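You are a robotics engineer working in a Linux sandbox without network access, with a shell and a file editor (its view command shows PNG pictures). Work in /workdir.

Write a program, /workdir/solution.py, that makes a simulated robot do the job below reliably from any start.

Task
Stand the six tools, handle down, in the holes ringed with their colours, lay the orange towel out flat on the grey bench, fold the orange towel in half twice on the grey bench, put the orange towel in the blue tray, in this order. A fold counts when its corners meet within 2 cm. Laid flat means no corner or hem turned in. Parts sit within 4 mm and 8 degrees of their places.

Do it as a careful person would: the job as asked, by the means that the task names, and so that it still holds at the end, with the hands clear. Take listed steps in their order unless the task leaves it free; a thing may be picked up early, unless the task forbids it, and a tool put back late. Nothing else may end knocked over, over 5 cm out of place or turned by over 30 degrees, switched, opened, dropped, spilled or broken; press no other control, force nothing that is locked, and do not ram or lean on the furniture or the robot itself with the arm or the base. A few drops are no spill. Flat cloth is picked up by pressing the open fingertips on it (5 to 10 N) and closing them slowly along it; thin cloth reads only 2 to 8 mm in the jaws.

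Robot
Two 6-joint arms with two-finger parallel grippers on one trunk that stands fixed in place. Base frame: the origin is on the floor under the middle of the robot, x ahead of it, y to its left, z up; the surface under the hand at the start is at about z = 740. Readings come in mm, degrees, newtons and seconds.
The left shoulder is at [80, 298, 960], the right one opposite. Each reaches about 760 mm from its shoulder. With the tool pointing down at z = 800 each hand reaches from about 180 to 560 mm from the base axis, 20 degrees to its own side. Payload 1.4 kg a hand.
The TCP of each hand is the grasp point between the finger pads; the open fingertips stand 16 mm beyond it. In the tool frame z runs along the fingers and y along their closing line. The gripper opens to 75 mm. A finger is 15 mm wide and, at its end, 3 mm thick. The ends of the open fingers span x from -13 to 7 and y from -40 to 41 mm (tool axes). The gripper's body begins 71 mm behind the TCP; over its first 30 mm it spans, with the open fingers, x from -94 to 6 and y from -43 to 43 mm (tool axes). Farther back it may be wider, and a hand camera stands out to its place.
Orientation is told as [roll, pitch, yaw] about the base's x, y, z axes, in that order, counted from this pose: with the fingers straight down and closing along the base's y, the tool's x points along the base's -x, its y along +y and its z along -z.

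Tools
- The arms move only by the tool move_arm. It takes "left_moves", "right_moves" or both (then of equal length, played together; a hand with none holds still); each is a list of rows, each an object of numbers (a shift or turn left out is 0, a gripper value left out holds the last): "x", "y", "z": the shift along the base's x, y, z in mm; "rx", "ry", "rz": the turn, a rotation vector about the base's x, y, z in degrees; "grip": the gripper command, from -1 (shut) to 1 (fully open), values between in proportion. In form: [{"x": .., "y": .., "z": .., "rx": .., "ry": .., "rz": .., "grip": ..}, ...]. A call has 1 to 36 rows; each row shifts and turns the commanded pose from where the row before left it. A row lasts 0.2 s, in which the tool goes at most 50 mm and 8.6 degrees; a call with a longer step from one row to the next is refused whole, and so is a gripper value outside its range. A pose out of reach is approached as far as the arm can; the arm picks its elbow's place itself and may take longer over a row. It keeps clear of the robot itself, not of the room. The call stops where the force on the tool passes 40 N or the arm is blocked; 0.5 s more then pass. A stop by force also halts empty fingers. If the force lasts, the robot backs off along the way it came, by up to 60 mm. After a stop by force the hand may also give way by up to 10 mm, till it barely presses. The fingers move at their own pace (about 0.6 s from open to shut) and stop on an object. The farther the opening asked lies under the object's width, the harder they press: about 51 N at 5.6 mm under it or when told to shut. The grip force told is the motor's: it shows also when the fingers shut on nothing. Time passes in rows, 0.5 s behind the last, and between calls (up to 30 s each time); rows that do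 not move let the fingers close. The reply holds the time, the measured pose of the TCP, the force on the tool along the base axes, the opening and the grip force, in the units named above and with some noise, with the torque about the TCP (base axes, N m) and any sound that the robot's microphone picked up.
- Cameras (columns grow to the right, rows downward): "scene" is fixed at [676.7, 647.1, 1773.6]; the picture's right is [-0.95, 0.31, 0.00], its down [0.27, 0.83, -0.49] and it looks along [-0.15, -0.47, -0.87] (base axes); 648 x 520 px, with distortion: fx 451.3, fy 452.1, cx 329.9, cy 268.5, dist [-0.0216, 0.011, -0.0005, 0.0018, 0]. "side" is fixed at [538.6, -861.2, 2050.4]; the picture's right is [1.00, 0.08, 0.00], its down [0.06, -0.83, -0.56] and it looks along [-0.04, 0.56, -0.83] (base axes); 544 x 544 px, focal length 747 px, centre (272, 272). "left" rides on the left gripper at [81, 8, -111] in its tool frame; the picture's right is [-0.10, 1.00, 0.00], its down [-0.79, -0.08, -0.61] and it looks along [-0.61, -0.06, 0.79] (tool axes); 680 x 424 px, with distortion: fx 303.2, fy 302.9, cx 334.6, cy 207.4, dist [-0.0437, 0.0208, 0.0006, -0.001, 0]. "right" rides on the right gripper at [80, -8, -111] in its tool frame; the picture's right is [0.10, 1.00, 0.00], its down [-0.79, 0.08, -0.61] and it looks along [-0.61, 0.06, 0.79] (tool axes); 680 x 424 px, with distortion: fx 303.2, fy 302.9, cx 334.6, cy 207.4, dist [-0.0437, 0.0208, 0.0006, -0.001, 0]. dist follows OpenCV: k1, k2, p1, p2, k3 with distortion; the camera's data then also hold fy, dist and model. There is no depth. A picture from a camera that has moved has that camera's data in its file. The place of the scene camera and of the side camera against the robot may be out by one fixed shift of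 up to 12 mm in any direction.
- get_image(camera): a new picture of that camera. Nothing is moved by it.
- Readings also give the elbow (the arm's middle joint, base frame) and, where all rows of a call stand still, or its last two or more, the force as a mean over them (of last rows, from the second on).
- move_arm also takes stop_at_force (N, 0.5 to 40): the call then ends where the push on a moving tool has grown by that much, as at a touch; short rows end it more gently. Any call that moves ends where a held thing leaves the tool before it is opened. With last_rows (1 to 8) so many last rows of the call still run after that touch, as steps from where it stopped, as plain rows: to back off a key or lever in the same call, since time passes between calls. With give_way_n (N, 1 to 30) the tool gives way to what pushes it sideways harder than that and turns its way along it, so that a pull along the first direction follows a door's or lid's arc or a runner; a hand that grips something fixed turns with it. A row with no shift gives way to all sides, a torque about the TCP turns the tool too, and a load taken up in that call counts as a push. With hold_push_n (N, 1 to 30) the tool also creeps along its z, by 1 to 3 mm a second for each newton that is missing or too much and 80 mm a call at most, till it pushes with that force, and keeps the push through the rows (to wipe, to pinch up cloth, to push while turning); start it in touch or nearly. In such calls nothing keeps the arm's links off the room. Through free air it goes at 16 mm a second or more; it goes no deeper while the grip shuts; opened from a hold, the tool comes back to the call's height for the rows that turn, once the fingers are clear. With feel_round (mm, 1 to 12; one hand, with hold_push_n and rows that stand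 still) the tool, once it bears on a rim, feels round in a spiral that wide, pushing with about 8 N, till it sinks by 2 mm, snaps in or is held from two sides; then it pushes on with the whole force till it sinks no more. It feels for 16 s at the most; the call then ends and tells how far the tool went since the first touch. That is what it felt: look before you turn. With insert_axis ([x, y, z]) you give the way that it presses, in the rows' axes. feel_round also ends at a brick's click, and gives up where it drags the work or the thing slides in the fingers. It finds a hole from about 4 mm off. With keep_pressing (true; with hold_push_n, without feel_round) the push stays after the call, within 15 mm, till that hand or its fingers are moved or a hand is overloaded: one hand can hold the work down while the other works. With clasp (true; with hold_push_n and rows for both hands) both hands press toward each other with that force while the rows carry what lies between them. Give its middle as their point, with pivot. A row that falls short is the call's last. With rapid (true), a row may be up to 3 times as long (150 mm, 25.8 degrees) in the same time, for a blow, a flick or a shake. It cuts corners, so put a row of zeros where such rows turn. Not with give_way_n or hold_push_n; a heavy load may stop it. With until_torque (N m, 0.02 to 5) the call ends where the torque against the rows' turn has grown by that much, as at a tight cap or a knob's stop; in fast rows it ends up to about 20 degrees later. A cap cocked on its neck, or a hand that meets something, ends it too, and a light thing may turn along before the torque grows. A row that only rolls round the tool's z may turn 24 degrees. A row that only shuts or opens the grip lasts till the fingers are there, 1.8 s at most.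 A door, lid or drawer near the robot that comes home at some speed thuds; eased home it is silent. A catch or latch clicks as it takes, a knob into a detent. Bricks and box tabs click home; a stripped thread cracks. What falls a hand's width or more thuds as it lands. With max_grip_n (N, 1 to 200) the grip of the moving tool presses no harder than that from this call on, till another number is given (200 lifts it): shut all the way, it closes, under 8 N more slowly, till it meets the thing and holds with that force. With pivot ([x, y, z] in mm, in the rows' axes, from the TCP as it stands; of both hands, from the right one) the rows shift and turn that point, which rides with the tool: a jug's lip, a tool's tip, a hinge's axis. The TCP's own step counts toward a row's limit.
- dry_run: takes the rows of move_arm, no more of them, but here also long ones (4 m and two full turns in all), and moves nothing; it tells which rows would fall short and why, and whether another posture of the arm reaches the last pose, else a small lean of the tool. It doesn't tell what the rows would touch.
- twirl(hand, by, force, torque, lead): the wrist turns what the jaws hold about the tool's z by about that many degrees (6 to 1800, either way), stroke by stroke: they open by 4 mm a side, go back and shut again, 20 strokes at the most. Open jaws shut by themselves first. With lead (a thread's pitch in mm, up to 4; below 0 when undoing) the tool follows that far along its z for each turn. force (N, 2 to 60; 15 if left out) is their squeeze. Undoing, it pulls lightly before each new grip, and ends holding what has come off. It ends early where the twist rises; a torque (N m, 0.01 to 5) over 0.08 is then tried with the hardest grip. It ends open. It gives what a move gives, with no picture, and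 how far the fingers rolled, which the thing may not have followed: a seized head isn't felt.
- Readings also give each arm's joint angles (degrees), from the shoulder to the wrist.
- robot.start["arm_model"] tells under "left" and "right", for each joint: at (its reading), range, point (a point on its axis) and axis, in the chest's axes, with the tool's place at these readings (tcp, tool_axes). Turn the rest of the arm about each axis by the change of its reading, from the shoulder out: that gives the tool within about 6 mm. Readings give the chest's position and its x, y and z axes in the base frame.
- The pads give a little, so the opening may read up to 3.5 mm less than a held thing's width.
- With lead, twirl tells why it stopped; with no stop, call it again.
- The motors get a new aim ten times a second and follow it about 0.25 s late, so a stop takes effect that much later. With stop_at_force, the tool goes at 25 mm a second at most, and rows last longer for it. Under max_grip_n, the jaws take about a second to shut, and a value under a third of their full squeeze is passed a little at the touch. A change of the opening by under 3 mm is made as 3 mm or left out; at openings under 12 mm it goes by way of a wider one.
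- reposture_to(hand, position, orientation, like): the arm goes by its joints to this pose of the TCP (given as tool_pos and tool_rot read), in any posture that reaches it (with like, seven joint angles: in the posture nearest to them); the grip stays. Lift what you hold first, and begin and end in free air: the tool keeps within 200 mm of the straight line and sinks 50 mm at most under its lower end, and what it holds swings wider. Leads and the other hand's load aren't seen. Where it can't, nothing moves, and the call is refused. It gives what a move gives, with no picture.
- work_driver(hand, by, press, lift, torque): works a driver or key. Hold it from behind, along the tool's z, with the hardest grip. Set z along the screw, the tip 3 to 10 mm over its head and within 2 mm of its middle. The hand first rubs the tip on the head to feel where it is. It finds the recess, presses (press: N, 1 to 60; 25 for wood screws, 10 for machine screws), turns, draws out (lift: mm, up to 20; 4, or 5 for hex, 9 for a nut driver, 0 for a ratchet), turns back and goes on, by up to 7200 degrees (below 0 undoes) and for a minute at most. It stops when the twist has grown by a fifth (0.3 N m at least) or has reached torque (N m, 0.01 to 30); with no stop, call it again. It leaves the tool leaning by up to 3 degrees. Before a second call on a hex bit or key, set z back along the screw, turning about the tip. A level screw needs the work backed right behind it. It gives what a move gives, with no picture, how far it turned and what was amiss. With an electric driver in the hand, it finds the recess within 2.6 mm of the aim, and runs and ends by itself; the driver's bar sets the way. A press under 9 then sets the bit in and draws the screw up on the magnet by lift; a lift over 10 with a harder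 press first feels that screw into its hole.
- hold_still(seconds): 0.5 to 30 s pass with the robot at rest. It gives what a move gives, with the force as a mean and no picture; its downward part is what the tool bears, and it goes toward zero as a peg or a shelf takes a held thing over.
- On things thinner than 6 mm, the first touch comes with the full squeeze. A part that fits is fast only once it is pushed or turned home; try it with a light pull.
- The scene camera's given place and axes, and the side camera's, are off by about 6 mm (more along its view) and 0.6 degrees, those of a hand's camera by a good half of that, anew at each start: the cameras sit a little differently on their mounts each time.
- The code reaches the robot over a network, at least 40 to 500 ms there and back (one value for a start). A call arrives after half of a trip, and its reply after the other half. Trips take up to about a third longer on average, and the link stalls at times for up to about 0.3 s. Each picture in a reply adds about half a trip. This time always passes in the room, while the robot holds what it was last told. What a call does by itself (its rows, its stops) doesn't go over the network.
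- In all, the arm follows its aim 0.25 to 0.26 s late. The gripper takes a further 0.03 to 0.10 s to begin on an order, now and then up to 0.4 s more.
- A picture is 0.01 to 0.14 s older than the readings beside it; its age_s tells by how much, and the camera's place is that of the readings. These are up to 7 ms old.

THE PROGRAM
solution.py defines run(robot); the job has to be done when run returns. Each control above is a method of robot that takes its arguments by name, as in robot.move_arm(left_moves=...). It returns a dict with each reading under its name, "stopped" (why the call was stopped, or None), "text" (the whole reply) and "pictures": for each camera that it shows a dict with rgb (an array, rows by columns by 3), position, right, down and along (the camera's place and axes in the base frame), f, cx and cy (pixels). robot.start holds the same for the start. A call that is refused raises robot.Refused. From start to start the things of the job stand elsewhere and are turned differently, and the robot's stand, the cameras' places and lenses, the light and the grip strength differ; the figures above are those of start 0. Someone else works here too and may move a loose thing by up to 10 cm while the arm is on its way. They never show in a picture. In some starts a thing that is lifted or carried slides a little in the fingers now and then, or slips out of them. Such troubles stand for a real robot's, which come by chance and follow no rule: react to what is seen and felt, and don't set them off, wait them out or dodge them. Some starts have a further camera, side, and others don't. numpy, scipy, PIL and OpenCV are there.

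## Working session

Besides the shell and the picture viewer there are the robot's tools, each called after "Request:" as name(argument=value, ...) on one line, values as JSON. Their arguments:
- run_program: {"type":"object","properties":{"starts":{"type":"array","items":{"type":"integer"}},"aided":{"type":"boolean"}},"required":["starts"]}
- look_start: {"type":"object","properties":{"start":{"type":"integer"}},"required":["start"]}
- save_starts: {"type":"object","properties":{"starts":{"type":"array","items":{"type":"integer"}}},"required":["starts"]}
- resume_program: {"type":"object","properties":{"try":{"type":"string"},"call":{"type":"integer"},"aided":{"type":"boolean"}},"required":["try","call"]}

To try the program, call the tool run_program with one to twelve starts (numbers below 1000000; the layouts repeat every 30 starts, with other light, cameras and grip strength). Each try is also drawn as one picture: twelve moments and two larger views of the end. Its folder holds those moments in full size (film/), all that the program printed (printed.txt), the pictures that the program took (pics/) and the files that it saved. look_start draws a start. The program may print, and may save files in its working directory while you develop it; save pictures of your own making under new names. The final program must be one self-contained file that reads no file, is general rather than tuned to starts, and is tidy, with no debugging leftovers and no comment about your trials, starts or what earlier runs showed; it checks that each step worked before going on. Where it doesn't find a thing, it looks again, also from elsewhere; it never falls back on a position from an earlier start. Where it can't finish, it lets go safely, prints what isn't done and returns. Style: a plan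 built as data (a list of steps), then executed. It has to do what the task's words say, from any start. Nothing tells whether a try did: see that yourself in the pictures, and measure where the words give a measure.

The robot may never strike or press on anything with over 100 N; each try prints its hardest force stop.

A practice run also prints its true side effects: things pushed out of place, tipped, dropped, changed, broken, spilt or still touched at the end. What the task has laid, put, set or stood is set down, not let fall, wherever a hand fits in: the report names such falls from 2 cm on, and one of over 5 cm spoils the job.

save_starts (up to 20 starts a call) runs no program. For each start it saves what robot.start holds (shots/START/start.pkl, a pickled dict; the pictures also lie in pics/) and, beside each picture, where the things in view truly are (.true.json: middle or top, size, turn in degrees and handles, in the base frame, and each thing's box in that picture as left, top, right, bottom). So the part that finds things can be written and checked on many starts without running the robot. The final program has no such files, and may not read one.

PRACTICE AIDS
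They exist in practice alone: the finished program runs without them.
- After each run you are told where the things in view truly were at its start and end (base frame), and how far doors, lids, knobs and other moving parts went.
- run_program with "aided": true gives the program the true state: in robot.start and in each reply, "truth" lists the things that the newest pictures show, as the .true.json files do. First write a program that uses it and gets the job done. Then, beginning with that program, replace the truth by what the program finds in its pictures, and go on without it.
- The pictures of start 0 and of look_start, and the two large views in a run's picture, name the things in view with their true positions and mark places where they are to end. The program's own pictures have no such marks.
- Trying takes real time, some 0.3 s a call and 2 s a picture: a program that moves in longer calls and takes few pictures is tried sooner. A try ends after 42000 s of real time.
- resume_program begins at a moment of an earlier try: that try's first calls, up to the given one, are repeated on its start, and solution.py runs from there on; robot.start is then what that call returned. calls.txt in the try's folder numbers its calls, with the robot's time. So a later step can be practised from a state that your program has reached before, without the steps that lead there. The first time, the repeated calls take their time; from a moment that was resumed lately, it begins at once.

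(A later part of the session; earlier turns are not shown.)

```bash
cd /workdir/dev/src; cat 10_geometry.py 20_views.py 40_arms.py
```

```text
from collections import namedtuple
from functools import lru_cache, partial

import cv2
import numpy as np
from scipy.ndimage import gaussian_filter1d
from scipy.optimize import least_squares, linear_sum_assignment
from scipy.spatial.distance import cdist
from scipy.spatial.transform import Rotation

# Lengths are in mm and angles in degrees.

BENCH = 740.0
UP = np.array([0.0, 0.0, 1.0])


class Failure(Exception):
    """A step could not be done."""


# ---------------------------------------------------------------- geometry

def unit(v):
    v = np.asarray(v, float)
    return v / (np.linalg.norm(v, axis=-1, keepdims=True) + 1e-12)


def length(v):
    return np.linalg.norm(v, axis=-1)


def turn(vector):
    return cv2.Rodrigues(np.radians(np.asarray(vector, float)))[0]


def turn_of(R):
    return Rotation.from_matrix(R).as_rotvec(degrees=True)


def rx(a):
    return turn([a, 0, 0])


def ry(a):
    return turn([0, a, 0])


def rz(a):
    return turn([0, 0, a])


def heading(v):
    return np.degrees(np.arctan2(v[1], v[0]))


def along(a):
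    return np.array([np.cos(np.radians(a)), np.sin(np.radians(a)), 0.0])


def wrap(a, period=360.0):
    return (a + period / 2) % period - period / 2


def at_height(p, z):
    return np.array([p[0], p[1], z], float)


def hand_axes(yaw, lean=0.0, roll=0.0):
    """Tool axes with the fingers down, leaning toward the heading yaw and rolled to its left."""
    return rz(yaw) @ rx(roll) @ ry(180 - lean)


def nudged(pose, x):
    """A pose shifted by x[:3] and turned about its own origin by x[3:6]."""
    return pose[0] + x[:3], turn(x[3:6]) @ pose[1]


def chain(a, b):
    """The pose b, given in the frame a, as seen from outside that frame."""
    return a[0] + a[1] @ b[0], a[1] @ b[1]


def undo(pose):
    return -pose[1].T @ pose[0], pose[1].T


def raised(pose, height):
    return pose[0] + height * UP, pose[1]


def swing_onto(a, b):
    """The least turn that takes the direction a to b."""
    return turn(unit(np.cross(a, b)) * np.degrees(np.arctan2(length(np.cross(a, b)), np.dot(a, b))))


# ---------------------------------------------------------------- arm kinematics
# Joints, counted alike on both sides: swing, shoulder, elbow, wrist pitch, wrist yaw, wrist roll.

SIDES = {'left': 1, 'right': -1}
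UPPER_ARM, FOREARM, WRIST_LINK, SHOULDER_OUT, ELBOW_BEND = 264.0, 252.2, 74.0, 20.0, 13.76
WRIST_TO_TCP = np.array([43.97, 0.0, 166.3])


def arm_base(side):
    return np.array([60.0, 300.0 * side, 960.0])


def arm_chain(side, q):
    """Shoulder, elbow, wrist pitch joint, wrist centre, and the tool's axes."""
    pitch = q[1] + q[2] + q[3]
    a = np.radians([90, q[1], q[1] + q[2] - ELBOW_BEND, pitch])
    links = np.array([SHOULDER_OUT, UPPER_ARM, FOREARM, WRIST_LINK])
    points = arm_base(side) + np.outer(np.cumsum(links * np.sin(a)), along(q[0])) + np.outer(np.cumsum(links * np.cos(a)), UP)
    return points, rz(q[0]) @ ry(pitch) @ rx(q[4]) @ rz(q[5])


def forward(side, q):
    points, R = arm_chain(side, q)
    return points[3] + R @ WRIST_TO_TCP, R


def inverse(side, p, R):
    w = p - R @ WRIST_TO_TCP - arm_base(side)
    swing = heading(w)
    M = rz(-swing) @ R
    pitch = np.degrees(np.arctan2(M[0, 2], M[2, 2])) % 360
    yaw = np.degrees(np.arcsin(np.clip(-M[1, 2], -1, 1)))
    roll = np.degrees(np.arctan2(M[1, 0], M[1, 1]))
    out = np.hypot(w[0], w[1]) - SHOULDER_OUT - WRIST_LINK * np.sin(np.radians(pitch))
    up = w[2] - WRIST_LINK * np.cos(np.radians(pitch))
    bend = np.arccos(np.clip((out ** 2 + up ** 2 - UPPER_ARM ** 2 - FOREARM ** 2) / (2 * UPPER_ARM * FOREARM), -1, 1))
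    shoulder = np.degrees(np.arctan2(out, up) - np.arctan2(FOREARM * np.sin(bend), UPPER_ARM + FOREARM * np.cos(bend)))
    elbow = np.degrees(bend) + ELBOW_BEND
    return np.array([swing, shoulder, elbow, pitch - shoulder - elbow, yaw, roll])


def slack(q):
    """Degrees left to the nearest joint limit, or to a nearly stretched elbow."""
    return min(q[1] + 60, 112 - q[1], q[2] - 24, 170 - q[2], 88 - abs(q[3]), 88 - abs(q[4]), 118 - abs(q[5]))


def jacobian(side, q):
    """Shift (mm) and turn (degrees) of the tool for one degree at each joint."""
    points, R = arm_chain(side, q)
    tcp = points[3] + R @ WRIST_TO_TCP
    across = along(q[0] + 90)
    axes = np.array([UP, across, across, across, R @ rz(-q[5])[:, 0], R[:, 2]])
    pivots = np.array([arm_base(side), *points, points[3]])
    return np.vstack([np.radians(np.cross(axes, tcp - pivots)).T, axes.T])


# ---------------------------------------------------------------- pictures

def camera_pose(picture):
    u, _, v = np.linalg.svd(np.column_stack([picture['right'], picture['down'], picture['along']]))
    return np.array(picture['position'], float), u @ v


def sample(image, uv):
    """Image values at pixel places; whole numbers are the pixels' corners."""
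    uv = np.clip(uv, -1e4, 1e4).astype(np.float32) - 0.5
    return cv2.remap(image, uv[..., 0], uv[..., 1], cv2.INTER_LINEAR)


class View:
    """A picture, with the best known pose of its camera."""

    def __init__(self, name, picture, pose):
        self.name, self.rgb, self.pose = name, picture['rgb'], pose
        self.focal = np.array([picture['f'], picture.get('fy', picture['f'])])
        self.centre = np.array([picture['cx'], picture['cy']])
        self.dist = np.array(picture.get('dist', np.zeros(5)), float)
        self.lab = cv2.cvtColor(self.rgb.astype(np.float32) / 255, cv2.COLOR_RGB2Lab)
        self.free = np.ones(self.rgb.shape[:2], np.float32)

    def project(self, points, pose=None):
        C, R = pose or self.pose
        local = (np.asarray(points, float) - C) @ R
        depth = np.maximum(local[..., 2], 1e-3)
        x, y = local[..., 0] / depth, local[..., 1] / depth
        k1, k2, p1, p2, k3 = self.dist
        r2 = np.minimum(x * x + y * y, 4)
        s = 1 + r2 * (k1 + r2 * (k2 + r2 * k3))
        bent = np.stack([x * s + 2 * p1 * x * y + p2 * (r2 + 2 * x * x), y * s + p1 * (r2 + 2 * y * y) + 2 * p2 * x * y], -1)
        return bent * self.focal + self.centre

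    def rays(self, uv):
        uv = np.asarray(uv, float)
        xy = cv2.undistortPoints(((uv - self.centre) / self.focal).reshape(-1, 1, 2), np.eye(3), self.dist).reshape(uv.shape)
        return unit(np.concatenate([xy, np.ones_like(xy[..., :1])], -1)) @ self.pose[1].T

    def on_level(self, uv, z):
        d = self.rays(uv)
        return self.pose[0] + d * (z - self.pose[0][2]) / np.minimum(d[..., 2:], -1e-3)

    def hide(self, parts):
        """Marks what lies behind these convex parts as not to be read."""
        for part in parts:
            if ((part - self.pose[0]) @ self.pose[1][:, 2]).min() > 5:
                cv2.fillConvexPoly(self.free, cv2.convexHull(np.round(np.clip(self.project(part), -4000, 4000)).astype(np.int32)), 0)

    def sees(self, points, pose=None):
        return sample(self.free, self.project(points, pose)[None])[0] > 0.99

    def edges(self, points, tangents, reach, pose=None, signs=None):
        """Seeks the picture's edge across each model edge; signs give the expected Lab step along the normal."""
        uv = self.project(points, pose)
        tangent = unit(self.project(points + 0.5 * tangents, pose) - uv)
        normal = tangent[:, ::-1] * [1, -1]
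        s = np.arange(-reach - 2, reach + 2.01, 0.5)
        lines = uv[:, None] + s[:, None] * normal[:, None]
        profile = sum(sample(self.lab, lines + k * tangent[:, None]) for k in (-1, 0, 1)) / 3
        slope = 2 * gaussian_filter1d(profile, 1.4, axis=1, order=1)
        strength = length(slope * [0.6, 1, 1]) if signs is None else np.einsum('nsc,nc->ns', slope, signs)
        usable = sample(self.free, lines) > 0.99
        usable[:, 3:-3] &= usable[:, :-6] & usable[:, 6:]
        peaks = (strength[:, 1:-1] >= strength[:, :-2]) & (strength[:, 1:-1] >= strength[:, 2:]) & usable[:, 1:-1]
        merit = np.where(peaks, strength[:, 1:-1] * np.exp(-0.5 * (s[1:-1] / reach) ** 2), 0)[:, 3:-3]
        i, k = np.arange(len(uv)), merit.argmax(1) + 4
        a, b, c = strength[i, k - 1], strength[i, k], strength[i, k + 1]
        shift = s[k] + 0.25 * (a - c) / np.minimum(a - 2 * b + c, -1e-6)
        found = (merit.max(1) > 0) & (b > 1.5) & usable[:, len(s) // 2]
        return uv + shift[:, None] * normal, normal, found


class Plan:
    """A level grid of square cells on which pictures are laid out as seen from above."""

    def __init__(self, low, high, cell):
        self.low, self.cell = np.array(low[:2], float), cell
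        self.shape = tuple(np.ceil((np.array(high[:2]) - self.low) / cell).astype(int) + 1)
        self.xy = self.low + cell * np.stack(np.indices(self.shape), -1)

    def lay(self, view, image, z):
        return sample(image, view.project(np.dstack([self.xy, np.full(self.shape, z)])))

    def index(self, points):
        return (np.asarray(points, float)[..., :2] - self.low) / self.cell

    def read(self, grid, points):
        ij = self.index(points)
        return sample(grid.astype(np.float32), ij[..., ::-1].reshape(-1, ij.shape[-2] if ij.ndim > 1 else 1, 2) + 0.5).reshape(ij.shape[:-1])

    def fill(self, polygon):
        grid = np.zeros(self.shape, np.uint8)
        cv2.fillPoly(grid, [np.round(self.index(polygon)[:, ::-1] * 16).astype(np.int32)], 1, shift=4)
        return grid > 0


# Hue, its tolerance, and the least saturation of each colour.
HUES = {'red': (2, 10, 0.45), 'yellow': (47, 8, 0.62), 'green': (135, 40, 0.3), 'blue': (212, 22, 0.35),
        'purple': (275, 32, 0.28), 'orange': (20, 11, 0.5)}


def colour_mask(view, colour):
    hsv = cv2.cvtColor(cv2.GaussianBlur(view.rgb, (0, 0), 0.7).astype(np.float32) / 255, cv2.COLOR_RGB2HSV)
    if colour == 'black':
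        level = np.percentile(hsv[..., 2], 70)
        return (hsv[..., 2] < 0.42 * level) * (hsv[..., 1] * hsv[..., 2] < 0.09) * view.free
    hue, tolerance, saturation = HUES[colour]
    return ((abs(wrap(hsv[..., 0] - hue)) < tolerance) & (hsv[..., 1] > saturation) & (hsv[..., 2] > 0.1)) * view.free


# ---------------------------------------------------------------- arms

FULL_OPENING = 75.0
FINGERTIPS = np.array([[5.8, -39.0, 13.5], [5.8, 39.0, 13.5]])
# How far the command must lead each joint before it moves, upward and downward in angle.
FRICTION = np.array([[0.3, 1.5, 0.85, 1.3, 1.1, 0.85], [-0.3, -1.45, -1.35, -1.3, -1.1, -0.85]])
GEAR_PLAY = np.array([0.25, 0.0, 0.0, 0.0, 0.1, 0.1])
STIFFNESS = np.array([80.0, 80.0, 80.0, 10.0, 10.0, 10.0])  # N m for one radian
WRIST_LEAD = np.array([0.0, 0.0, 0.0, 0.6, 0.6, 0.6])  # rows by which the slow wrist is led
# Spread of an arm's errors: six joint offsets, the camera's shift and turn, the wrist's sag.
ARM_ERROR_SPREAD = np.array([1.0, 1.0, 1.2, 2.0, 2.0, 2.0, 3.5, 3.5, 3.5, 0.35, 0.35, 0.35, 0.4])

# Cuts through a finger: tool z, the x of its slanting edge, its thickness.
FINGER_CUTS = ((16, -7, 3), (-10, -29, 9), (-32, -49, 15), (-42, -65, 19), (-55, -95, 24), (-70, -97, 27))


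def box_corners(low, high):
    return np.array([[x, y, z] for x in (low[0], high[0]) for y in (low[1], high[1]) for z in (low[2], high[2])], float)


def gripper_parts(opening):
    """Convex parts of the hand, each by its corners in the tool's frame."""
    parts = [box_corners((-94, -43, -101), (6, 43, -71)), box_corners((-80, -35, -200), (-8, 35, -101)), box_corners((72, -20, -134), (96, 20, -109))]
    for side in (-1, 1):
        cuts = [[(x, side * (opening / 2 + y), z) for x in (7, edge) for y in (0, thickness)] for z, edge, thickness in FINGER_CUTS]
        parts += [np.array(a + b, float) for a, b in zip(cuts, cuts[1:])]
    return parts


@lru_cache(maxsize=None)
def gripper_points(opening, count=5):
    """Points all over the hand, in the tool's frame."""
    pairs = [(a, b) for part in gripper_parts(opening) for k, a in enumerate(part) for b in part[k + 1:]]
    return np.unique(np.round([a + s * (b - a) for a, b in pairs for s in np.linspace(0, 1, count)]), axis=0)


def body_of(side, pose, opening):
    """Centres and radii of balls that cover the hand and its arm."""
    q = inverse(side, *pose)
    (shoulder, elbow, pitch, wrist), _ = arm_chain(side, q)
    crook = elbow + rz(q[0]) @ ry(q[1] + q[2]) @ [-60, 0, 0]
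    motor = wrist + rz(q[0]) @ ry(q[1:4].sum()) @ [-66, 0, 0]
    links = [(shoulder + elbow) / 2, elbow, *np.linspace(crook, pitch, 5), wrist, motor]
    hand = pose[0] + gripper_points(5 * round(opening / 5), 3) @ pose[1].T
    return np.vstack([links, hand]), np.append([35, 45, 40, 36, 36, 38, 50, 42, 46], np.zeros(len(hand)))


class Arm:
    """One arm: what it reads, what it was told, and its calibration."""

    def __init__(self, name, start):
        self.name, self.side = name, SIDES[name]
        self.errors = np.zeros(len(ARM_ERROR_SPREAD))
        self.q, self.way = None, np.zeros(6)
        self.read(start)
        self.aim = self.q.copy()
        p, R = forward(self.side, self.q)
        C, axes = camera_pose(start['pictures'][name])
        self.given_mount = R.T @ (C - p), R.T @ axes

    def read(self, reply):
        R = Rotation.from_euler('xyz', reply[self.name + '_tool_rot'], degrees=True).as_matrix() @ hand_axes(0)
        self.note(inverse(self.side, np.array(reply[self.name + '_tool_pos']), R))
        self.width = reply[self.name + '_gripper_width']
        self.force = np.array(reply.get(self.name + '_mean force', reply[self.name + '_ft_force']))

    def read_picture(self, picture):
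        C, axes = camera_pose(picture)
        R = axes @ self.given_mount[1].T
        self.note(inverse(self.side, C - R @ self.given_mount[0], R))

    def note(self, q):
        if self.q is not None:
            self.way = np.clip(self.way + (q - self.q) / np.maximum(GEAR_PLAY, 0.2), -1, 1)
        self.q = q

    def true_joints(self, q, way=0.0, errors=None):
        errors = self.errors if errors is None else errors
        reach = UPPER_ARM * np.sin(np.radians(q[1])) + FOREARM * np.sin(np.radians(q[1] + q[2] - ELBOW_BEND))
        sag = np.array([0, 0.0013 * (reach - 300), 0, (0.9 + errors[12]) * np.sin(np.radians(q[1:4].sum())), 0, 0])
        return q + errors[:6] + sag - GEAR_PLAY * way

    def joints_for(self, pose):
        q = inverse(self.side, *pose)
        return 2 * q - self.true_joints(q)

    def slack(self, pose):
        q = self.joints_for(pose)
        return slack(q) if q[2] > ELBOW_BEND + 3 else q[2] - 24 - length(forward(self.side, self.true_joints(q))[0] - pose[0]) / 3

    @property
    def pose(self):
        return forward(self.side, self.true_joints(self.q, self.way))

    def mount(self, errors=None):
        return nudged(self.given_mount, (self.errors if errors is None else errors)[6:12])

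    def camera(self, pose=None, errors=None):
        (p, R), (C, axes) = pose or self.pose, self.mount(errors)
        return p + R @ C, R @ axes

    def tool_for(self, camera):
        C, axes = self.mount()
        R = camera[1] @ axes.T
        return camera[0] - R @ C, R

    def hide_gripper(self, view):
        """Marks the fingers and the gripper's body as not to be read in this hand's picture."""
        half = self.width / 2
        parts = [[(x, y, z) for x, z in ((9, -69), (-90, -69), (9, -90)) for y in (-60, 60)]]
        for s in (-1, 1):
            parts.append([(x, s * (half + y), z) for x, z, thick in ((8, 17, 4), (-5, 17, 4), (8, -8, 7), (-22, -8, 7)) for y in (-0.5, thick)])
            parts.append([(x, s * (half + y), z) for x, z, thick in ((8, -8, 7), (-22, -8, 7), (9, -50, 19), (9, -70, 21), (-72, -70, 21))
                          for y in (-0.5, thick)])
        for part in parts:
            hull = cv2.convexHull(np.round(view.project(part, self.mount())).astype(np.int32))
            cv2.fillConvexPoly(view.free, hull, 0)
        view.free = cv2.erode(view.free, np.ones((3, 3)))

    def lean_for(self, q, force):
        """How far the command must lie beyond the joints for the tool to push with this force."""
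        return np.degrees(np.degrees(jacobian(self.side, q)[:3].T @ force / 1000) / STIFFNESS)

    def aims(self, track):
        """Commands, one for each row, that take the joints along a track in spite of their friction."""
        where, lead, out = self.q.copy(), np.clip(self.aim - self.q, FRICTION[1], FRICTION[0]), []
        for k, q in enumerate(track):
            step = q - where
            moves = abs(step) > 0.12
            lead = np.where(moves, np.where(step > 0, FRICTION[0], FRICTION[1]), lead)
            where = np.where(moves, q, where)
            out.append(where + lead + WRIST_LEAD * (track[min(k + 1, len(track) - 1)] - q))
        return out


def pose_between(a, b, share):
    return a[0] + share * (b[0] - a[0]), turn(share * turn_of(b[1] @ a[1].T)) @ a[1]


class Rig:
    """Both arms and all cameras."""

    def __init__(self, robot):
        self.robot = robot
        self.arms = {name: Arm(name, robot.start) for name in SIDES}
        self.left, self.right = self.arms['left'], self.arms['right']
        self.fixed = {name: camera_pose(p) for name, p in robot.start['pictures'].items() if name not in SIDES}
        self.stopped = None

    def other(self, arm):
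        return self.right if arm is self.left else self.left

    def look(self, name):
        picture = self.robot.get_image(camera=name)['pictures'][name]
        if name in self.fixed:
            return View(name, picture, self.fixed[name])
        arm = self.arms[name]
        arm.read_picture(picture)
        view = View(name, picture, arm.camera())
        view.joints = arm.q, arm.way
        arm.hide_gripper(view)
        return view

    def play(self, aims, grips=None, rest=0, **options):
        """Sends joint commands, a list for each arm, as rows; grips lists an opening (mm) or None for each of them."""
        grips = grips or {}
        rows = {arm: [] for arm in aims}
        last = {arm: forward(arm.side, arm.aim) for arm in aims}
        for k in range(len(next(iter(aims.values())))):
            poses = {arm: forward(arm.side, aims[arm][k]) for arm in aims}
            steps = {arm: np.append(poses[arm][0] - last[arm][0], turn_of(poses[arm][1] @ last[arm][1].T)) for arm in aims}
            parts = 1 + int(max(max(length(s[:3]) / 49, length(s[3:]) / 8.5) for s in steps.values()))
            for arm in aims:
                row = dict(zip(('x', 'y', 'z', 'rx', 'ry', 'rz'), (steps[arm] / parts).tolist()))
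                if arm in grips and grips[arm][k] is not None:
                    row['grip'] = float(np.clip(2 * grips[arm][k] / FULL_OPENING - 1, -1, 1))
                rows[arm] += [row] * parts
            last = poses
        count = len(next(iter(rows.values()))) + rest
        for first in range(0, count, 36):
            reply = self.robot.move_arm(**{arm.name + '_moves': (rows[arm] + [{}] * rest)[first:first + 36] for arm in aims}, **options)
            self.take(reply)
            if self.stopped:
                break
        for arm in aims:
            arm.aim = arm.q.copy() if self.stopped else aims[arm][-1]
        return not self.stopped

    def take(self, reply):
        self.stopped = reply['stopped']
        for arm in self.arms.values():
            arm.read(reply)

    def tracks(self, paths, speed, straight=True):
        """Joint tracks, row by row, through the waypoints of each arm; all arms pass their waypoints together."""
        last = {arm: arm.pose for arm in paths}
        tracks = {arm: [] for arm in paths}
        for k in range(len(next(iter(paths.values())))):
            ends = {arm: (arm.joints_for(last[arm]), arm.joints_for(paths[arm][k])) for arm in paths}
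            need = max(max(length(paths[arm][k][0] - last[arm][0]) / (0.2 * speed), length(turn_of(paths[arm][k][1] @ last[arm][1].T)) / 6.5,
                           abs(ends[arm][1] - ends[arm][0]).max() / 7) for arm in paths)
            shares = np.linspace(0, 1, int(np.ceil(need + 1e-6)) + 1)[1:]
            for arm in paths:
                a, b = ends[arm]
                tracks[arm] += [arm.joints_for(pose_between(last[arm], paths[arm][k], s)) if straight else a + s * (b - a) for s in shares]
                last[arm] = paths[arm][k]
        return tracks

    def move(self, paths, speed=160.0, straight=True, openings=None, rest=1, push=None):
        """Moves the arms through their waypoints, setting the openings at the outset and pushing as told all along."""
        aims = {}
        for arm, track in self.tracks(paths, speed, straight).items():
            track = [np.clip(q, [-170, -80, 20, -86, -86, -116], [170, 115, 172, 86, 86, 116]) for q in track]
            aims[arm] = [a + (0 if push is None else arm.lean_for(q, push)) for a, q in zip(arm.aims(track), track)]
        grips = {arm: [opening] * len(aims[arm]) for arm, opening in (openings or {}).items()}
        return self.play(aims, grips, rest)

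    def grip(self, arms, openings, rest=0, **options):
        """Takes the fingers through a list of openings, one for each row, with the arms at rest."""
        return self.play({arm: [arm.aim] * len(openings) for arm in arms}, {arm: openings for arm in arms}, rest, **options)

    def settle(self, goals, tolerance=1.5, point=np.zeros(3), weights=(1, 1, 1), tries=5, swing=True):
        """Works the joints free of their friction until a point of each tool is at its goal; tells the largest miss."""
        for attempt in range(tries + 1):
            aims, worst = {}, 0.0
            for arm, goal in goals.items():
                p, R = arm.pose
                miss = np.append((goal[0] + goal[1] @ point - p - R @ point) * weights, turn_of(goal[1] @ R.T))
                worst = max(worst, length(miss[:3]))
                if length(miss[:3]) < tolerance and length(miss[3:]) < 1.5 + tolerance / 2:
                    continue
                J = jacobian(arm.side, arm.q)
                J[:3] = (J[:3] + np.radians(np.cross(J[3:].T, R @ point)).T) * np.array(weights)[:, None]
                free, scale = np.array([swing] + [True] * 5), np.array([1, 1, 1, 0.6, 0.6, 0.6])
                for _ in range(2):
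                    A = J * scale[:, None] * free
                    step = np.linalg.solve(A.T @ A + np.diag([0.6, 0.6, 0.6, 0.05, 0.05, 0.02]), A.T @ (miss * scale))
                    free = abs(step) > [0.12, 0.15, 0.15, 0.05, 0.05, 0.3]
                lead = arm.aim - arm.q
                needed = np.where(step > 0, FRICTION[0], FRICTION[1]) * 0.9
                needed = np.where(lead / needed > 0.75, lead, needed)
                aims[arm] = [arm.q + np.where(free, step + needed, 0.6 * lead)]
            if not aims or attempt == tries:
                break
            self.play(aims, rest=2)
        return worst
```

```bash
cd /workdir/dev/src; cat 50_survey.py 65_reach.py
```

```text
# ---------------------------------------------------------------- what stands on the bench

PLATFORM = (0, 0, 828), (168, 435, 35)  # middle and half size of the slab that the arms stand on
TRAY_HALF, TRAY_WALL, TRAY_TOP, TRAY_FLOOR = np.array([150.0, 120.0]), 6.0, 30.0, 4.0


def box_gap(points, centre, half):
    outside = abs(points - centre) - half
    return length(np.maximum(outside, 0)) + np.minimum(outside.max(-1), 0)


def tool_gap(points, handle):
    end, axis = handle
    s = np.clip((points - end) @ axis, 0, TOOL_LENGTH)
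    return length(points - end - np.outer(s, axis)) - np.where(s > HANDLE_LENGTH + 15, HEAD_RADIUS, HANDLE_RADIUS)


def level_pose(xy, yaw):
    return at_height(xy, BENCH), rz(yaw)


class Fixture:
    """A rigid thing with a frame of its own, which pictures of its edges keep up to date."""
    middle = np.zeros(3)

    def __init__(self, pose):
        self.pose = pose

    @property
    def yaw(self):
        return heading(self.pose[1][:, 0])

    def to_base(self, points):
        return self.pose[0] + np.asarray(points, float) @ self.pose[1].T

    def to_local(self, points):
        return (np.asarray(points, float) - self.pose[0]) @ self.pose[1]

    def placed(self, pose):
        return chain(self.pose, pose)

    def anchor(self, view, guesses=()):
        """The thing's frame as the view shows it, or None; it is sought where it was and at the guessed frames."""
        trials = [(self.pose, 3.0, 0.5, (6, 4, 3, 2)), (self.pose, 4.0, 0.5, (16, 10, 6, 4, 3, 2))]
        trials += [(guess, 12.0, 1.5, (12, 8, 5, 3, 2)) for guess in guesses]
        best = (None, None, 0, 0.0)
        for frame, shift, twist, reaches in trials:
            fit = fit_camera(view, chain(undo(frame), view.pose), np.repeat([shift, twist], 3), self.edges, reaches)
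            best = max(best, fit, key=lambda f: f[2])
            if best[3] > 0.85:
                break
        pose, _, agree, share = best
        frame = chain(view.pose, undo(pose)) if agree >= 22 and share > 0.5 else None
        LOG('   anchor', type(self).__name__, view.name, agree, share, frame and frame[0] + frame[1] @ self.middle - self.to_base(self.middle))
        if frame and agree >= 50:
            R = rz(heading(frame[1][:, 0]))
            self.pose = frame[0] + (frame[1] - R) @ self.middle, R
        return frame


class Board(Fixture):
    """The board: which tool belongs in which notch, and where the tools lie that do not stand yet."""

    def __init__(self, pose, notches):
        super().__init__(pose)
        self.notches = notches
        self.lying = {colour: self.in_notch(colour) for colour in COLOURS}

    def in_notch(self, colour):
        return np.array([NOTCH_X[self.notches[colour]], HANDLE_END_Y, NOTCH_Z]), np.array([0.0, -1.0, 0.0])

    def edges(self, eye):
        return board_edges(eye, self.lying)

    def gap(self, points, but=None):
        points = self.to_local(points)
        return np.min([box_gap(points, (0, 0, 0), (*BOARD_HALF, BOARD_TOP))] + [box_gap(points, (-40, y, 0), (130, 4, RAIL_TOP)) for y in RAIL_Y]
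                      + [tool_gap(points, handle) for colour, handle in self.lying.items() if colour != but], axis=0)


class Stand(Fixture):
    """The stand, in the frame that the board has while the stand is at its place on it."""
    middle = np.array([STAND_X, 0.0, STAND_TOP])

    def __init__(self, pose, rings):
        super().__init__(pose)
        self.rings, self.filled = rings, set()

    def hole(self, colour):
        return hole_place(self.rings[colour])

    def in_hole(self, colour):
        return self.hole(colour) - HOLE_DEPTH * UP, UP

    def edges(self, eye):
        return stand_edges(eye, self.rings)

    def gap(self, points):
        points = self.to_local(points)
        return np.min([box_gap(points, (STAND_X, 0, 0), (*STAND_HALF, STAND_TOP))] + [tool_gap(points, self.in_hole(c)) for c in self.filled], axis=0)


class Tray(Fixture):
    """The tray, in a frame on the bench under its middle, x along its length."""

    @property
    def corners(self):
        return rectangle(self.pose[0], self.yaw, TRAY_HALF)

    def gap(self, points):
        points = self.to_local(points)
        wall = abs(box_gap(points[:, :2], 0, TRAY_HALF - TRAY_WALL / 2)) - TRAY_WALL / 2
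        return np.maximum(wall, points[:, 2] - TRAY_TOP)


class Scene:
    """The robot and all that is known about the bench."""

    def __init__(self, robot):
        self.rig = Rig(robot)
        self.board = self.stand = self.tray = None
        self.workplace = np.array([260.0, 0.0])  # the middle of the flat towel's near hem
        self.tray_moved = np.zeros(3)  # the shift and turn that the robot has given the tray
        self.towel = None  # its corners, while it lies flat or folded
        self.holds = {}  # for each hand with cloth, its axes while the cloth runs from it along the base's x

    def gap(self, points, but=None):
        """How far each point is from the rigid things on the bench."""
        return np.min([self.board.gap(points, but)] + [thing.gap(points) for thing in (self.stand, self.tray) if thing and thing is not but], axis=0)

    def clearance(self, points, but=None):
        """The least distance of these points from the bench and the rigid things on it."""
        return min(points[:, 2].min() - BENCH, self.gap(points, but).min())

    def room(self, arm, pose, opening, other=None, but=None):
        """The least distance of an arm from the things, the robot and the other arm; the fingertips may touch the bench."""
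        centres, radii = body_of(arm.side, pose, opening)
        gaps = np.minimum(self.gap(centres, but), box_gap(centres, *PLATFORM))
        behind_tips = (centres - pose[0]) @ pose[1][:, 2] < -20
        room = min((gaps - radii).min(), centres[behind_tips, 2].min() - BENCH)
        if other is not None:
            others, sizes = body_of(-arm.side, other, 45)
            room = min(room, (cdist(centres, others) - radii[:, None] - sizes).min() - 6)
        return room


# ---------------------------------------------------------------- finding the board and calibrating on it

def viewing_pose(arm, target, distance, yaw, roll=0.0):
    """A hand pose that shows the target in the free upper half of the picture, as nearly from above as the arm allows."""
    for lean in range(0, 70, 4):
        R = hand_axes(yaw, lean, roll)
        pose = target - distance * R @ unit([-0.43, 0, 0.9]) - R @ arm.mount()[0], R
        if arm.slack(pose) > 6 and pose[0][0] > 200 and pose[0][2] > BENCH + 120:
            return pose
    return None


def sight_board(view, board, stand):
    """The camera's pose against the untouched board from this picture alone, with its information matrix, or None."""
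    marks = {c: np.array([end + s * axis for s in np.linspace(8, HANDLE_LENGTH - 8, 8)] + [stand.hole(c) + 10 * along(a) for a in range(0, 360, 60)])
             for c, (end, axis) in board.lying.items() if c != 'black'}
    pose = align_colours(view, chain(undo(board.pose), view.pose), marks)
    for spread, reaches in (((10.0, 1.5), (8, 5, 3) if view.name in SIDES else (4, 3)), ((30.0, 4.0), (3, 2))):
        pose, information, agree, share = fit_camera(view, pose, np.repeat(spread, 3), lambda eye: np.hstack([board.edges(eye), stand.edges(eye)]), reaches)
    LOG('  sight', view.name, agree, share)
    return (pose, information) if agree > 70 and share > 0.7 else None


def calibrate(rig, place, sightings, fingertips):
    """Fits the board's place, the arms' errors and the fixed cameras to all sightings of the board at once."""
    names = list(rig.arms) + list(rig.fixed)
    spreads = [ARM_ERROR_SPREAD if name in rig.arms else np.repeat([6.0, 0.5], 3) for name in names]
    cuts = np.cumsum([3] + [len(s) for s in spreads])[:-1]
    floor = np.diag(np.repeat([0.7, 0.15], 3) ** 2)
    weights = [np.linalg.cholesky(np.linalg.inv(3 * np.linalg.inv(information) + floor)).T for _, _, information in sightings]

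    def misfit(x):
        place, *errors = np.split(x, cuts)
        errors, trial = dict(zip(names, errors)), undo(level_pose(place, place[2]))
        out = [x[3:] / np.concatenate(spreads)]
        for (view, seen, _), weight in zip(sightings, weights):
            e = errors[view.name]
            if view.name in rig.arms:
                arm = rig.arms[view.name]
                pose = chain(trial, arm.camera(forward(arm.side, arm.true_joints(*view.joints, e)), e))
            else:
                pose = chain(trial, nudged(view.pose, e))
            out.append(weight @ np.append(pose[0] - seen[0], turn_of(pose[1] @ seen[1].T)))
        for view, tips in fingertips:
            out.append((view.project(FINGERTIPS, rig.arms[view.name].mount(errors[view.name])) - tips).ravel() / 0.8)
        return np.concatenate(out)

    solved = least_squares(misfit, np.append(place, np.zeros(sum(map(len, spreads)))), loss='soft_l1', f_scale=2.0, max_nfev=25)
    misses = length(solved.fun[len(solved.x) - 3:][:6 * len(sightings)].reshape(-1, 6))
    if misses.max() > 8 and len(sightings) > 6:
        return calibrate(rig, place, [s for s, miss in zip(sightings, misses) if miss < misses.max()], fingertips)
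    place, *errors = np.split(solved.x, cuts)
    return level_pose(place, place[2]), dict(zip(names, errors)), solved.fun


def rest_pose(arm):
    """Raised at its own side, out of the cameras' and the other arm's way."""
    return np.array([260.0, 400.0 * arm.side, 1020.0]), hand_axes(25 * arm.side, 20)


def look_at(rig, arm, target, distance, swerve=0.0):
    """A picture of the target from above by this hand, or None if it is out of the arm's range."""
    pose = viewing_pose(arm, target, distance, heading(target - arm_base(arm.side)) + swerve)
    if pose is None:
        return None
    rig.move({arm: [raised(arm.pose, max(pose[0][2] - arm.pose[0][2], 0)), (at_height(pose[0], max(pose[0][2], BENCH + 215)), pose[1])]}, straight=False, rest=4)
    return rig.look(arm.name)


def withdraw(rig):
    """Raises both hands and takes them to their rest."""
    rig.move({arm: [raised(arm.pose, max(BENCH + 215 - arm.pose[0][2], 0))] for arm in rig.arms.values()}, rest=0)
    rig.move({arm: [rest_pose(arm)] for arm in rig.arms.values()}, straight=False, rest=3)


# Looks at the board by each hand: the place along it, the distance, the hand's heading and its roll.
SURVEY_SHOTS = {'left': ((-20, 330, 0, 0), (20, 260, -45, 10), (60, 250, 30, -12), (-60, 260, 85, 0), (10, 250, 70, -25), (0, 280, 110, 15)),
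                'right': ((-20, 430, 55, 0), (30, 380, 25, 20), (0, 380, 95, -10), (-30, 420, 75, 15), (0, 400, 45, -15), (20, 330, 65, 5))}


def locate_board(rig):
    """The rough frame of the board, from the fixed cameras and, if need be, from several places of the left hand."""
    views = [rig.look(name) for name in list(rig.fixed) + ['left']]
    for xy in ((430, 280), (430, 80), (560, 400), None):
        place, yaw, score = max((search_board(view) for view in views), key=lambda found: found[2])
        if score > 0.45 or xy is None and score > 0.3:
            return level_pose(place, yaw), views
        views += [view for view in [xy and look_at(rig, rig.left, at_height(xy, BENCH), 400)] if view]
    raise Failure('the tool board is not in view')


def survey(scene):
    """Finds the board, reads its colours, looks at it from several sides with each hand, and calibrates."""
    rig = scene.rig
    rig.move({arm: [rest_pose(arm)] for arm in rig.arms.values()}, straight=False, openings=dict.fromkeys(rig.arms.values(), FULL_OPENING), rest=3)
    for attempt in range(3):
        frame, views = locate_board(rig)
        for arm in (rig.right, rig.left):
            for x, distance, yaw, roll in SURVEY_SHOTS[arm.name]:
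                pose = viewing_pose(arm, frame[0] + frame[1] @ [x, 0, NOTCH_Z], distance - 25 * attempt, yaw + 7 * attempt, roll)
                if pose is not None:
                    rig.move({arm: [pose]}, straight=False, rest=4)
                    views.append(rig.look(arm.name))
            if arm is rig.right:
                rig.move({arm: [rest_pose(arm)]}, straight=False)
        if learn_from(scene, views) or attempt == 2 and scene.board:
            return
        withdraw(rig)
    raise Failure('the tool board cannot be made out')


def learn_from(scene, views):
    """Reads the colours' order and calibrates; tells whether each hand saw the board often enough."""
    rig = scene.rig
    found = [(view, *search_board(view)) for view in views if view.name == 'left']
    place = np.median([(*xy, yaw) for _, xy, yaw, _ in found], axis=0)
    amounts = sum(score * (length(xy - place[:2]) < 25) * read_colours(view, xy, yaw) for view, xy, yaw, score in found)
    board, stand = Board(level_pose(place, place[2]), assign_colours(amounts[:, :6])), Stand(None, assign_colours(amounts[:, 6:]))
    sightings = [(view, *seen) for view in views for seen in [sight_board(view, board, stand)] if seen]
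    counts = [sum(view.name == name for view, _, _ in sightings) for name in SIDES]
    if counts[0] < 2:
        return False
    fingertips = []
    for arm in rig.arms.values():
        own = [view for view in views if view.name == arm.name]
        tips = find_fingertips(own) if len(own) > 3 else None
        if tips is not None and length(tips - own[0].project(FINGERTIPS, arm.given_mount)).max() < 30:
            fingertips.append((own[0], tips))
    board.pose, errors, fun = calibrate(rig, place, sightings, fingertips)
    stand.pose, scene.board, scene.stand = board.pose, board, stand
    for name, error in errors.items():
        if name in rig.arms:
            rig.arms[name].errors = error
        else:
            rig.fixed[name] = nudged(rig.fixed[name], error)
    LOG('survey', len(views), ''.join(v.name[0] for v, _, _ in sightings), len(fingertips), board.pose[0], board.yaw, 'cost', (fun ** 2).sum(), len(fun), errors)
    return min(counts) >= 3


# ---------------------------------------------------------------- choosing poses and ways that are clear

ROOM_WANTED, SLACK_WANTED = 9.0, 7.0


def tips_at(point, R):
    """The pose in which the ends of the fingers are at this point, with their lowest corner at its height."""
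    return point - 16 * R[:, 2] + 7 * abs(R[2, 0]) * UP, R


def tips_of(pose):
    return pose[0] - tips_at(np.zeros(3), pose[1])[0]


def yaw_of(R):
    """The heading that the hand has once it is set upright."""
    return wrap(heading((swing_onto(R[:, 2], -UP) @ R)[:, 1]) - 90)


def cheapest(scene, arm, options, opening, other, lifts=(0,), but=None):
    """The cost and pose of the best of the options (cost, pose); want of reach or room, at each of the lifts, adds to the cost."""
    best = (np.inf, None)
    for cost, pose in sorted(options, key=lambda option: option[0]):
        if cost >= best[0]:
            break
        cost += 10 * max(SLACK_WANTED - min(arm.slack(raised(pose, lift)) for lift in lifts), 0) ** 1.5
        if cost < best[0]:
            cost += 6 * max(ROOM_WANTED - min(scene.room(arm, raised(pose, lift), opening, other, but) for lift in lifts), 0) ** 1.5
            best = min(best, (cost, pose), key=lambda b: b[0])
    return best


def free_pose(scene, arm, point, R, opening, other=None, last=None):
    """The pose with the fingertips at the point that is turned least from R, and from the last one, yet in reach and clear."""
    out, options = heading(point - arm_base(arm.side)), []
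    for lean in range(-16, 90, 8):
        for roll in (0, -15, 15, -30, 30):
            tilt = turn(roll * along(out)) @ turn(-lean * along(out + 90))
            for swerve in range(-90, 91, 15):
                axes = tilt @ rz(swerve) @ R
                change = 0 if last is None else np.degrees(np.arccos(np.clip((np.trace(axes @ last.T) - 1) / 2, -1, 1)))
                options.append((abs(swerve) + 0.5 * abs(lean) + 0.8 * abs(roll) + 0.3 * change, tips_at(point, axes)))
    cost, pose = cheapest(scene, arm, options, opening, other)
    if cost > 400:
        raise Failure('the %s hand has no room or reach there' % arm.name)
    return pose


def travel(scene, goals, openings=None, rest=3):
    """Takes hands to their goals by a way that is high and wide enough to be clear."""
    rig = scene.rig
    widths = {arm: max(arm.width, (openings or {}).get(arm, 0)) for arm in goals}
    best = (-np.inf, None)
    for height, apart in ((70, 0), (70, 50), (130, 0), (130, 60), (200, 0), (200, 100), (270, 0), (270, 140)):
        paths = {}
        for arm, goal in goals.items():
            other = rig.other(arm)
            paths[arm] = []
            for pose, beside in ((arm.pose, other.pose), (goal, goals.get(other, other.pose))):
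                tips = tips_of(pose)
                away = apart * along(heading(tips - tips_of(beside))) * (length(tips - tips_of(beside)) < 350)
                paths[arm].append(free_pose(scene, arm, at_height(tips + away, max(tips[2], BENCH + height)), pose[1], widths[arm]))
            paths[arm].append(goal)
        poses = {arm: [forward(arm.side, arm.true_joints(q)) for q in track] for arm, track in rig.tracks(paths, 160, straight=False).items()}
        rooms = [min(scene.room(arm, poses[arm][k], widths[arm], poses[rig.other(arm)][k] if len(goals) > 1 else rig.other(arm).pose) for arm in goals)
                 for k in range(len(next(iter(poses.values()))))]
        spare = min(rooms) - min(rooms[0], rooms[-1], 2 * ROOM_WANTED)
        best = max(best, (spare, paths), key=lambda b: b[0])
        if spare > -3:
            break
    LOG('   travel', height, apart, best[0], min(rooms))
    rig.move(best[1], straight=False, openings=openings, rest=rest)


def carry(scene, ways, speed=130.0, rest=1):
    """Takes the fingertips straight through points, each with the axes that the hand should have there."""
    rig = scene.rig
    last = {arm: arm.pose for arm in rig.arms.values()}
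    ways = {arm: [(tips_of(arm.pose), arm.pose[1])] + way for arm, way in ways.items()}
    paths = {arm: [] for arm in ways}
    for k in range(1, len(next(iter(ways.values())))):
        steps = 1 + int(max(max(length(way[k][0] - way[k - 1][0]) / 110, length(turn_of(way[k][1] @ way[k - 1][1].T)) / 40) for way in ways.values()))
        for share in np.arange(1, steps + 1) / steps:
            before = dict(last)
            for checked in (False, True) if len(ways) > 1 else (True,):
                for arm, way in ways.items():
                    other = last[rig.other(arm)] if checked else None
                    last[arm] = free_pose(scene, arm, *pose_between(way[k - 1], way[k], share), arm.width, other, before[arm][1])
            for arm in ways:
                paths[arm].append(last[arm])
    LOG('   carry', {arm.name[0]: ' '.join('%d/%d/%d/%d' % (yaw_of(p[1]), np.degrees(np.arccos(-p[1][2, 2])), arm.slack(p), scene.room(arm, p, arm.width, paths[rig.other(arm)][k] if len(paths) > 1 else None)) for k, p in enumerate(path)) for arm, path in paths.items()})
    return rig.move(paths, speed, rest=rest)
```

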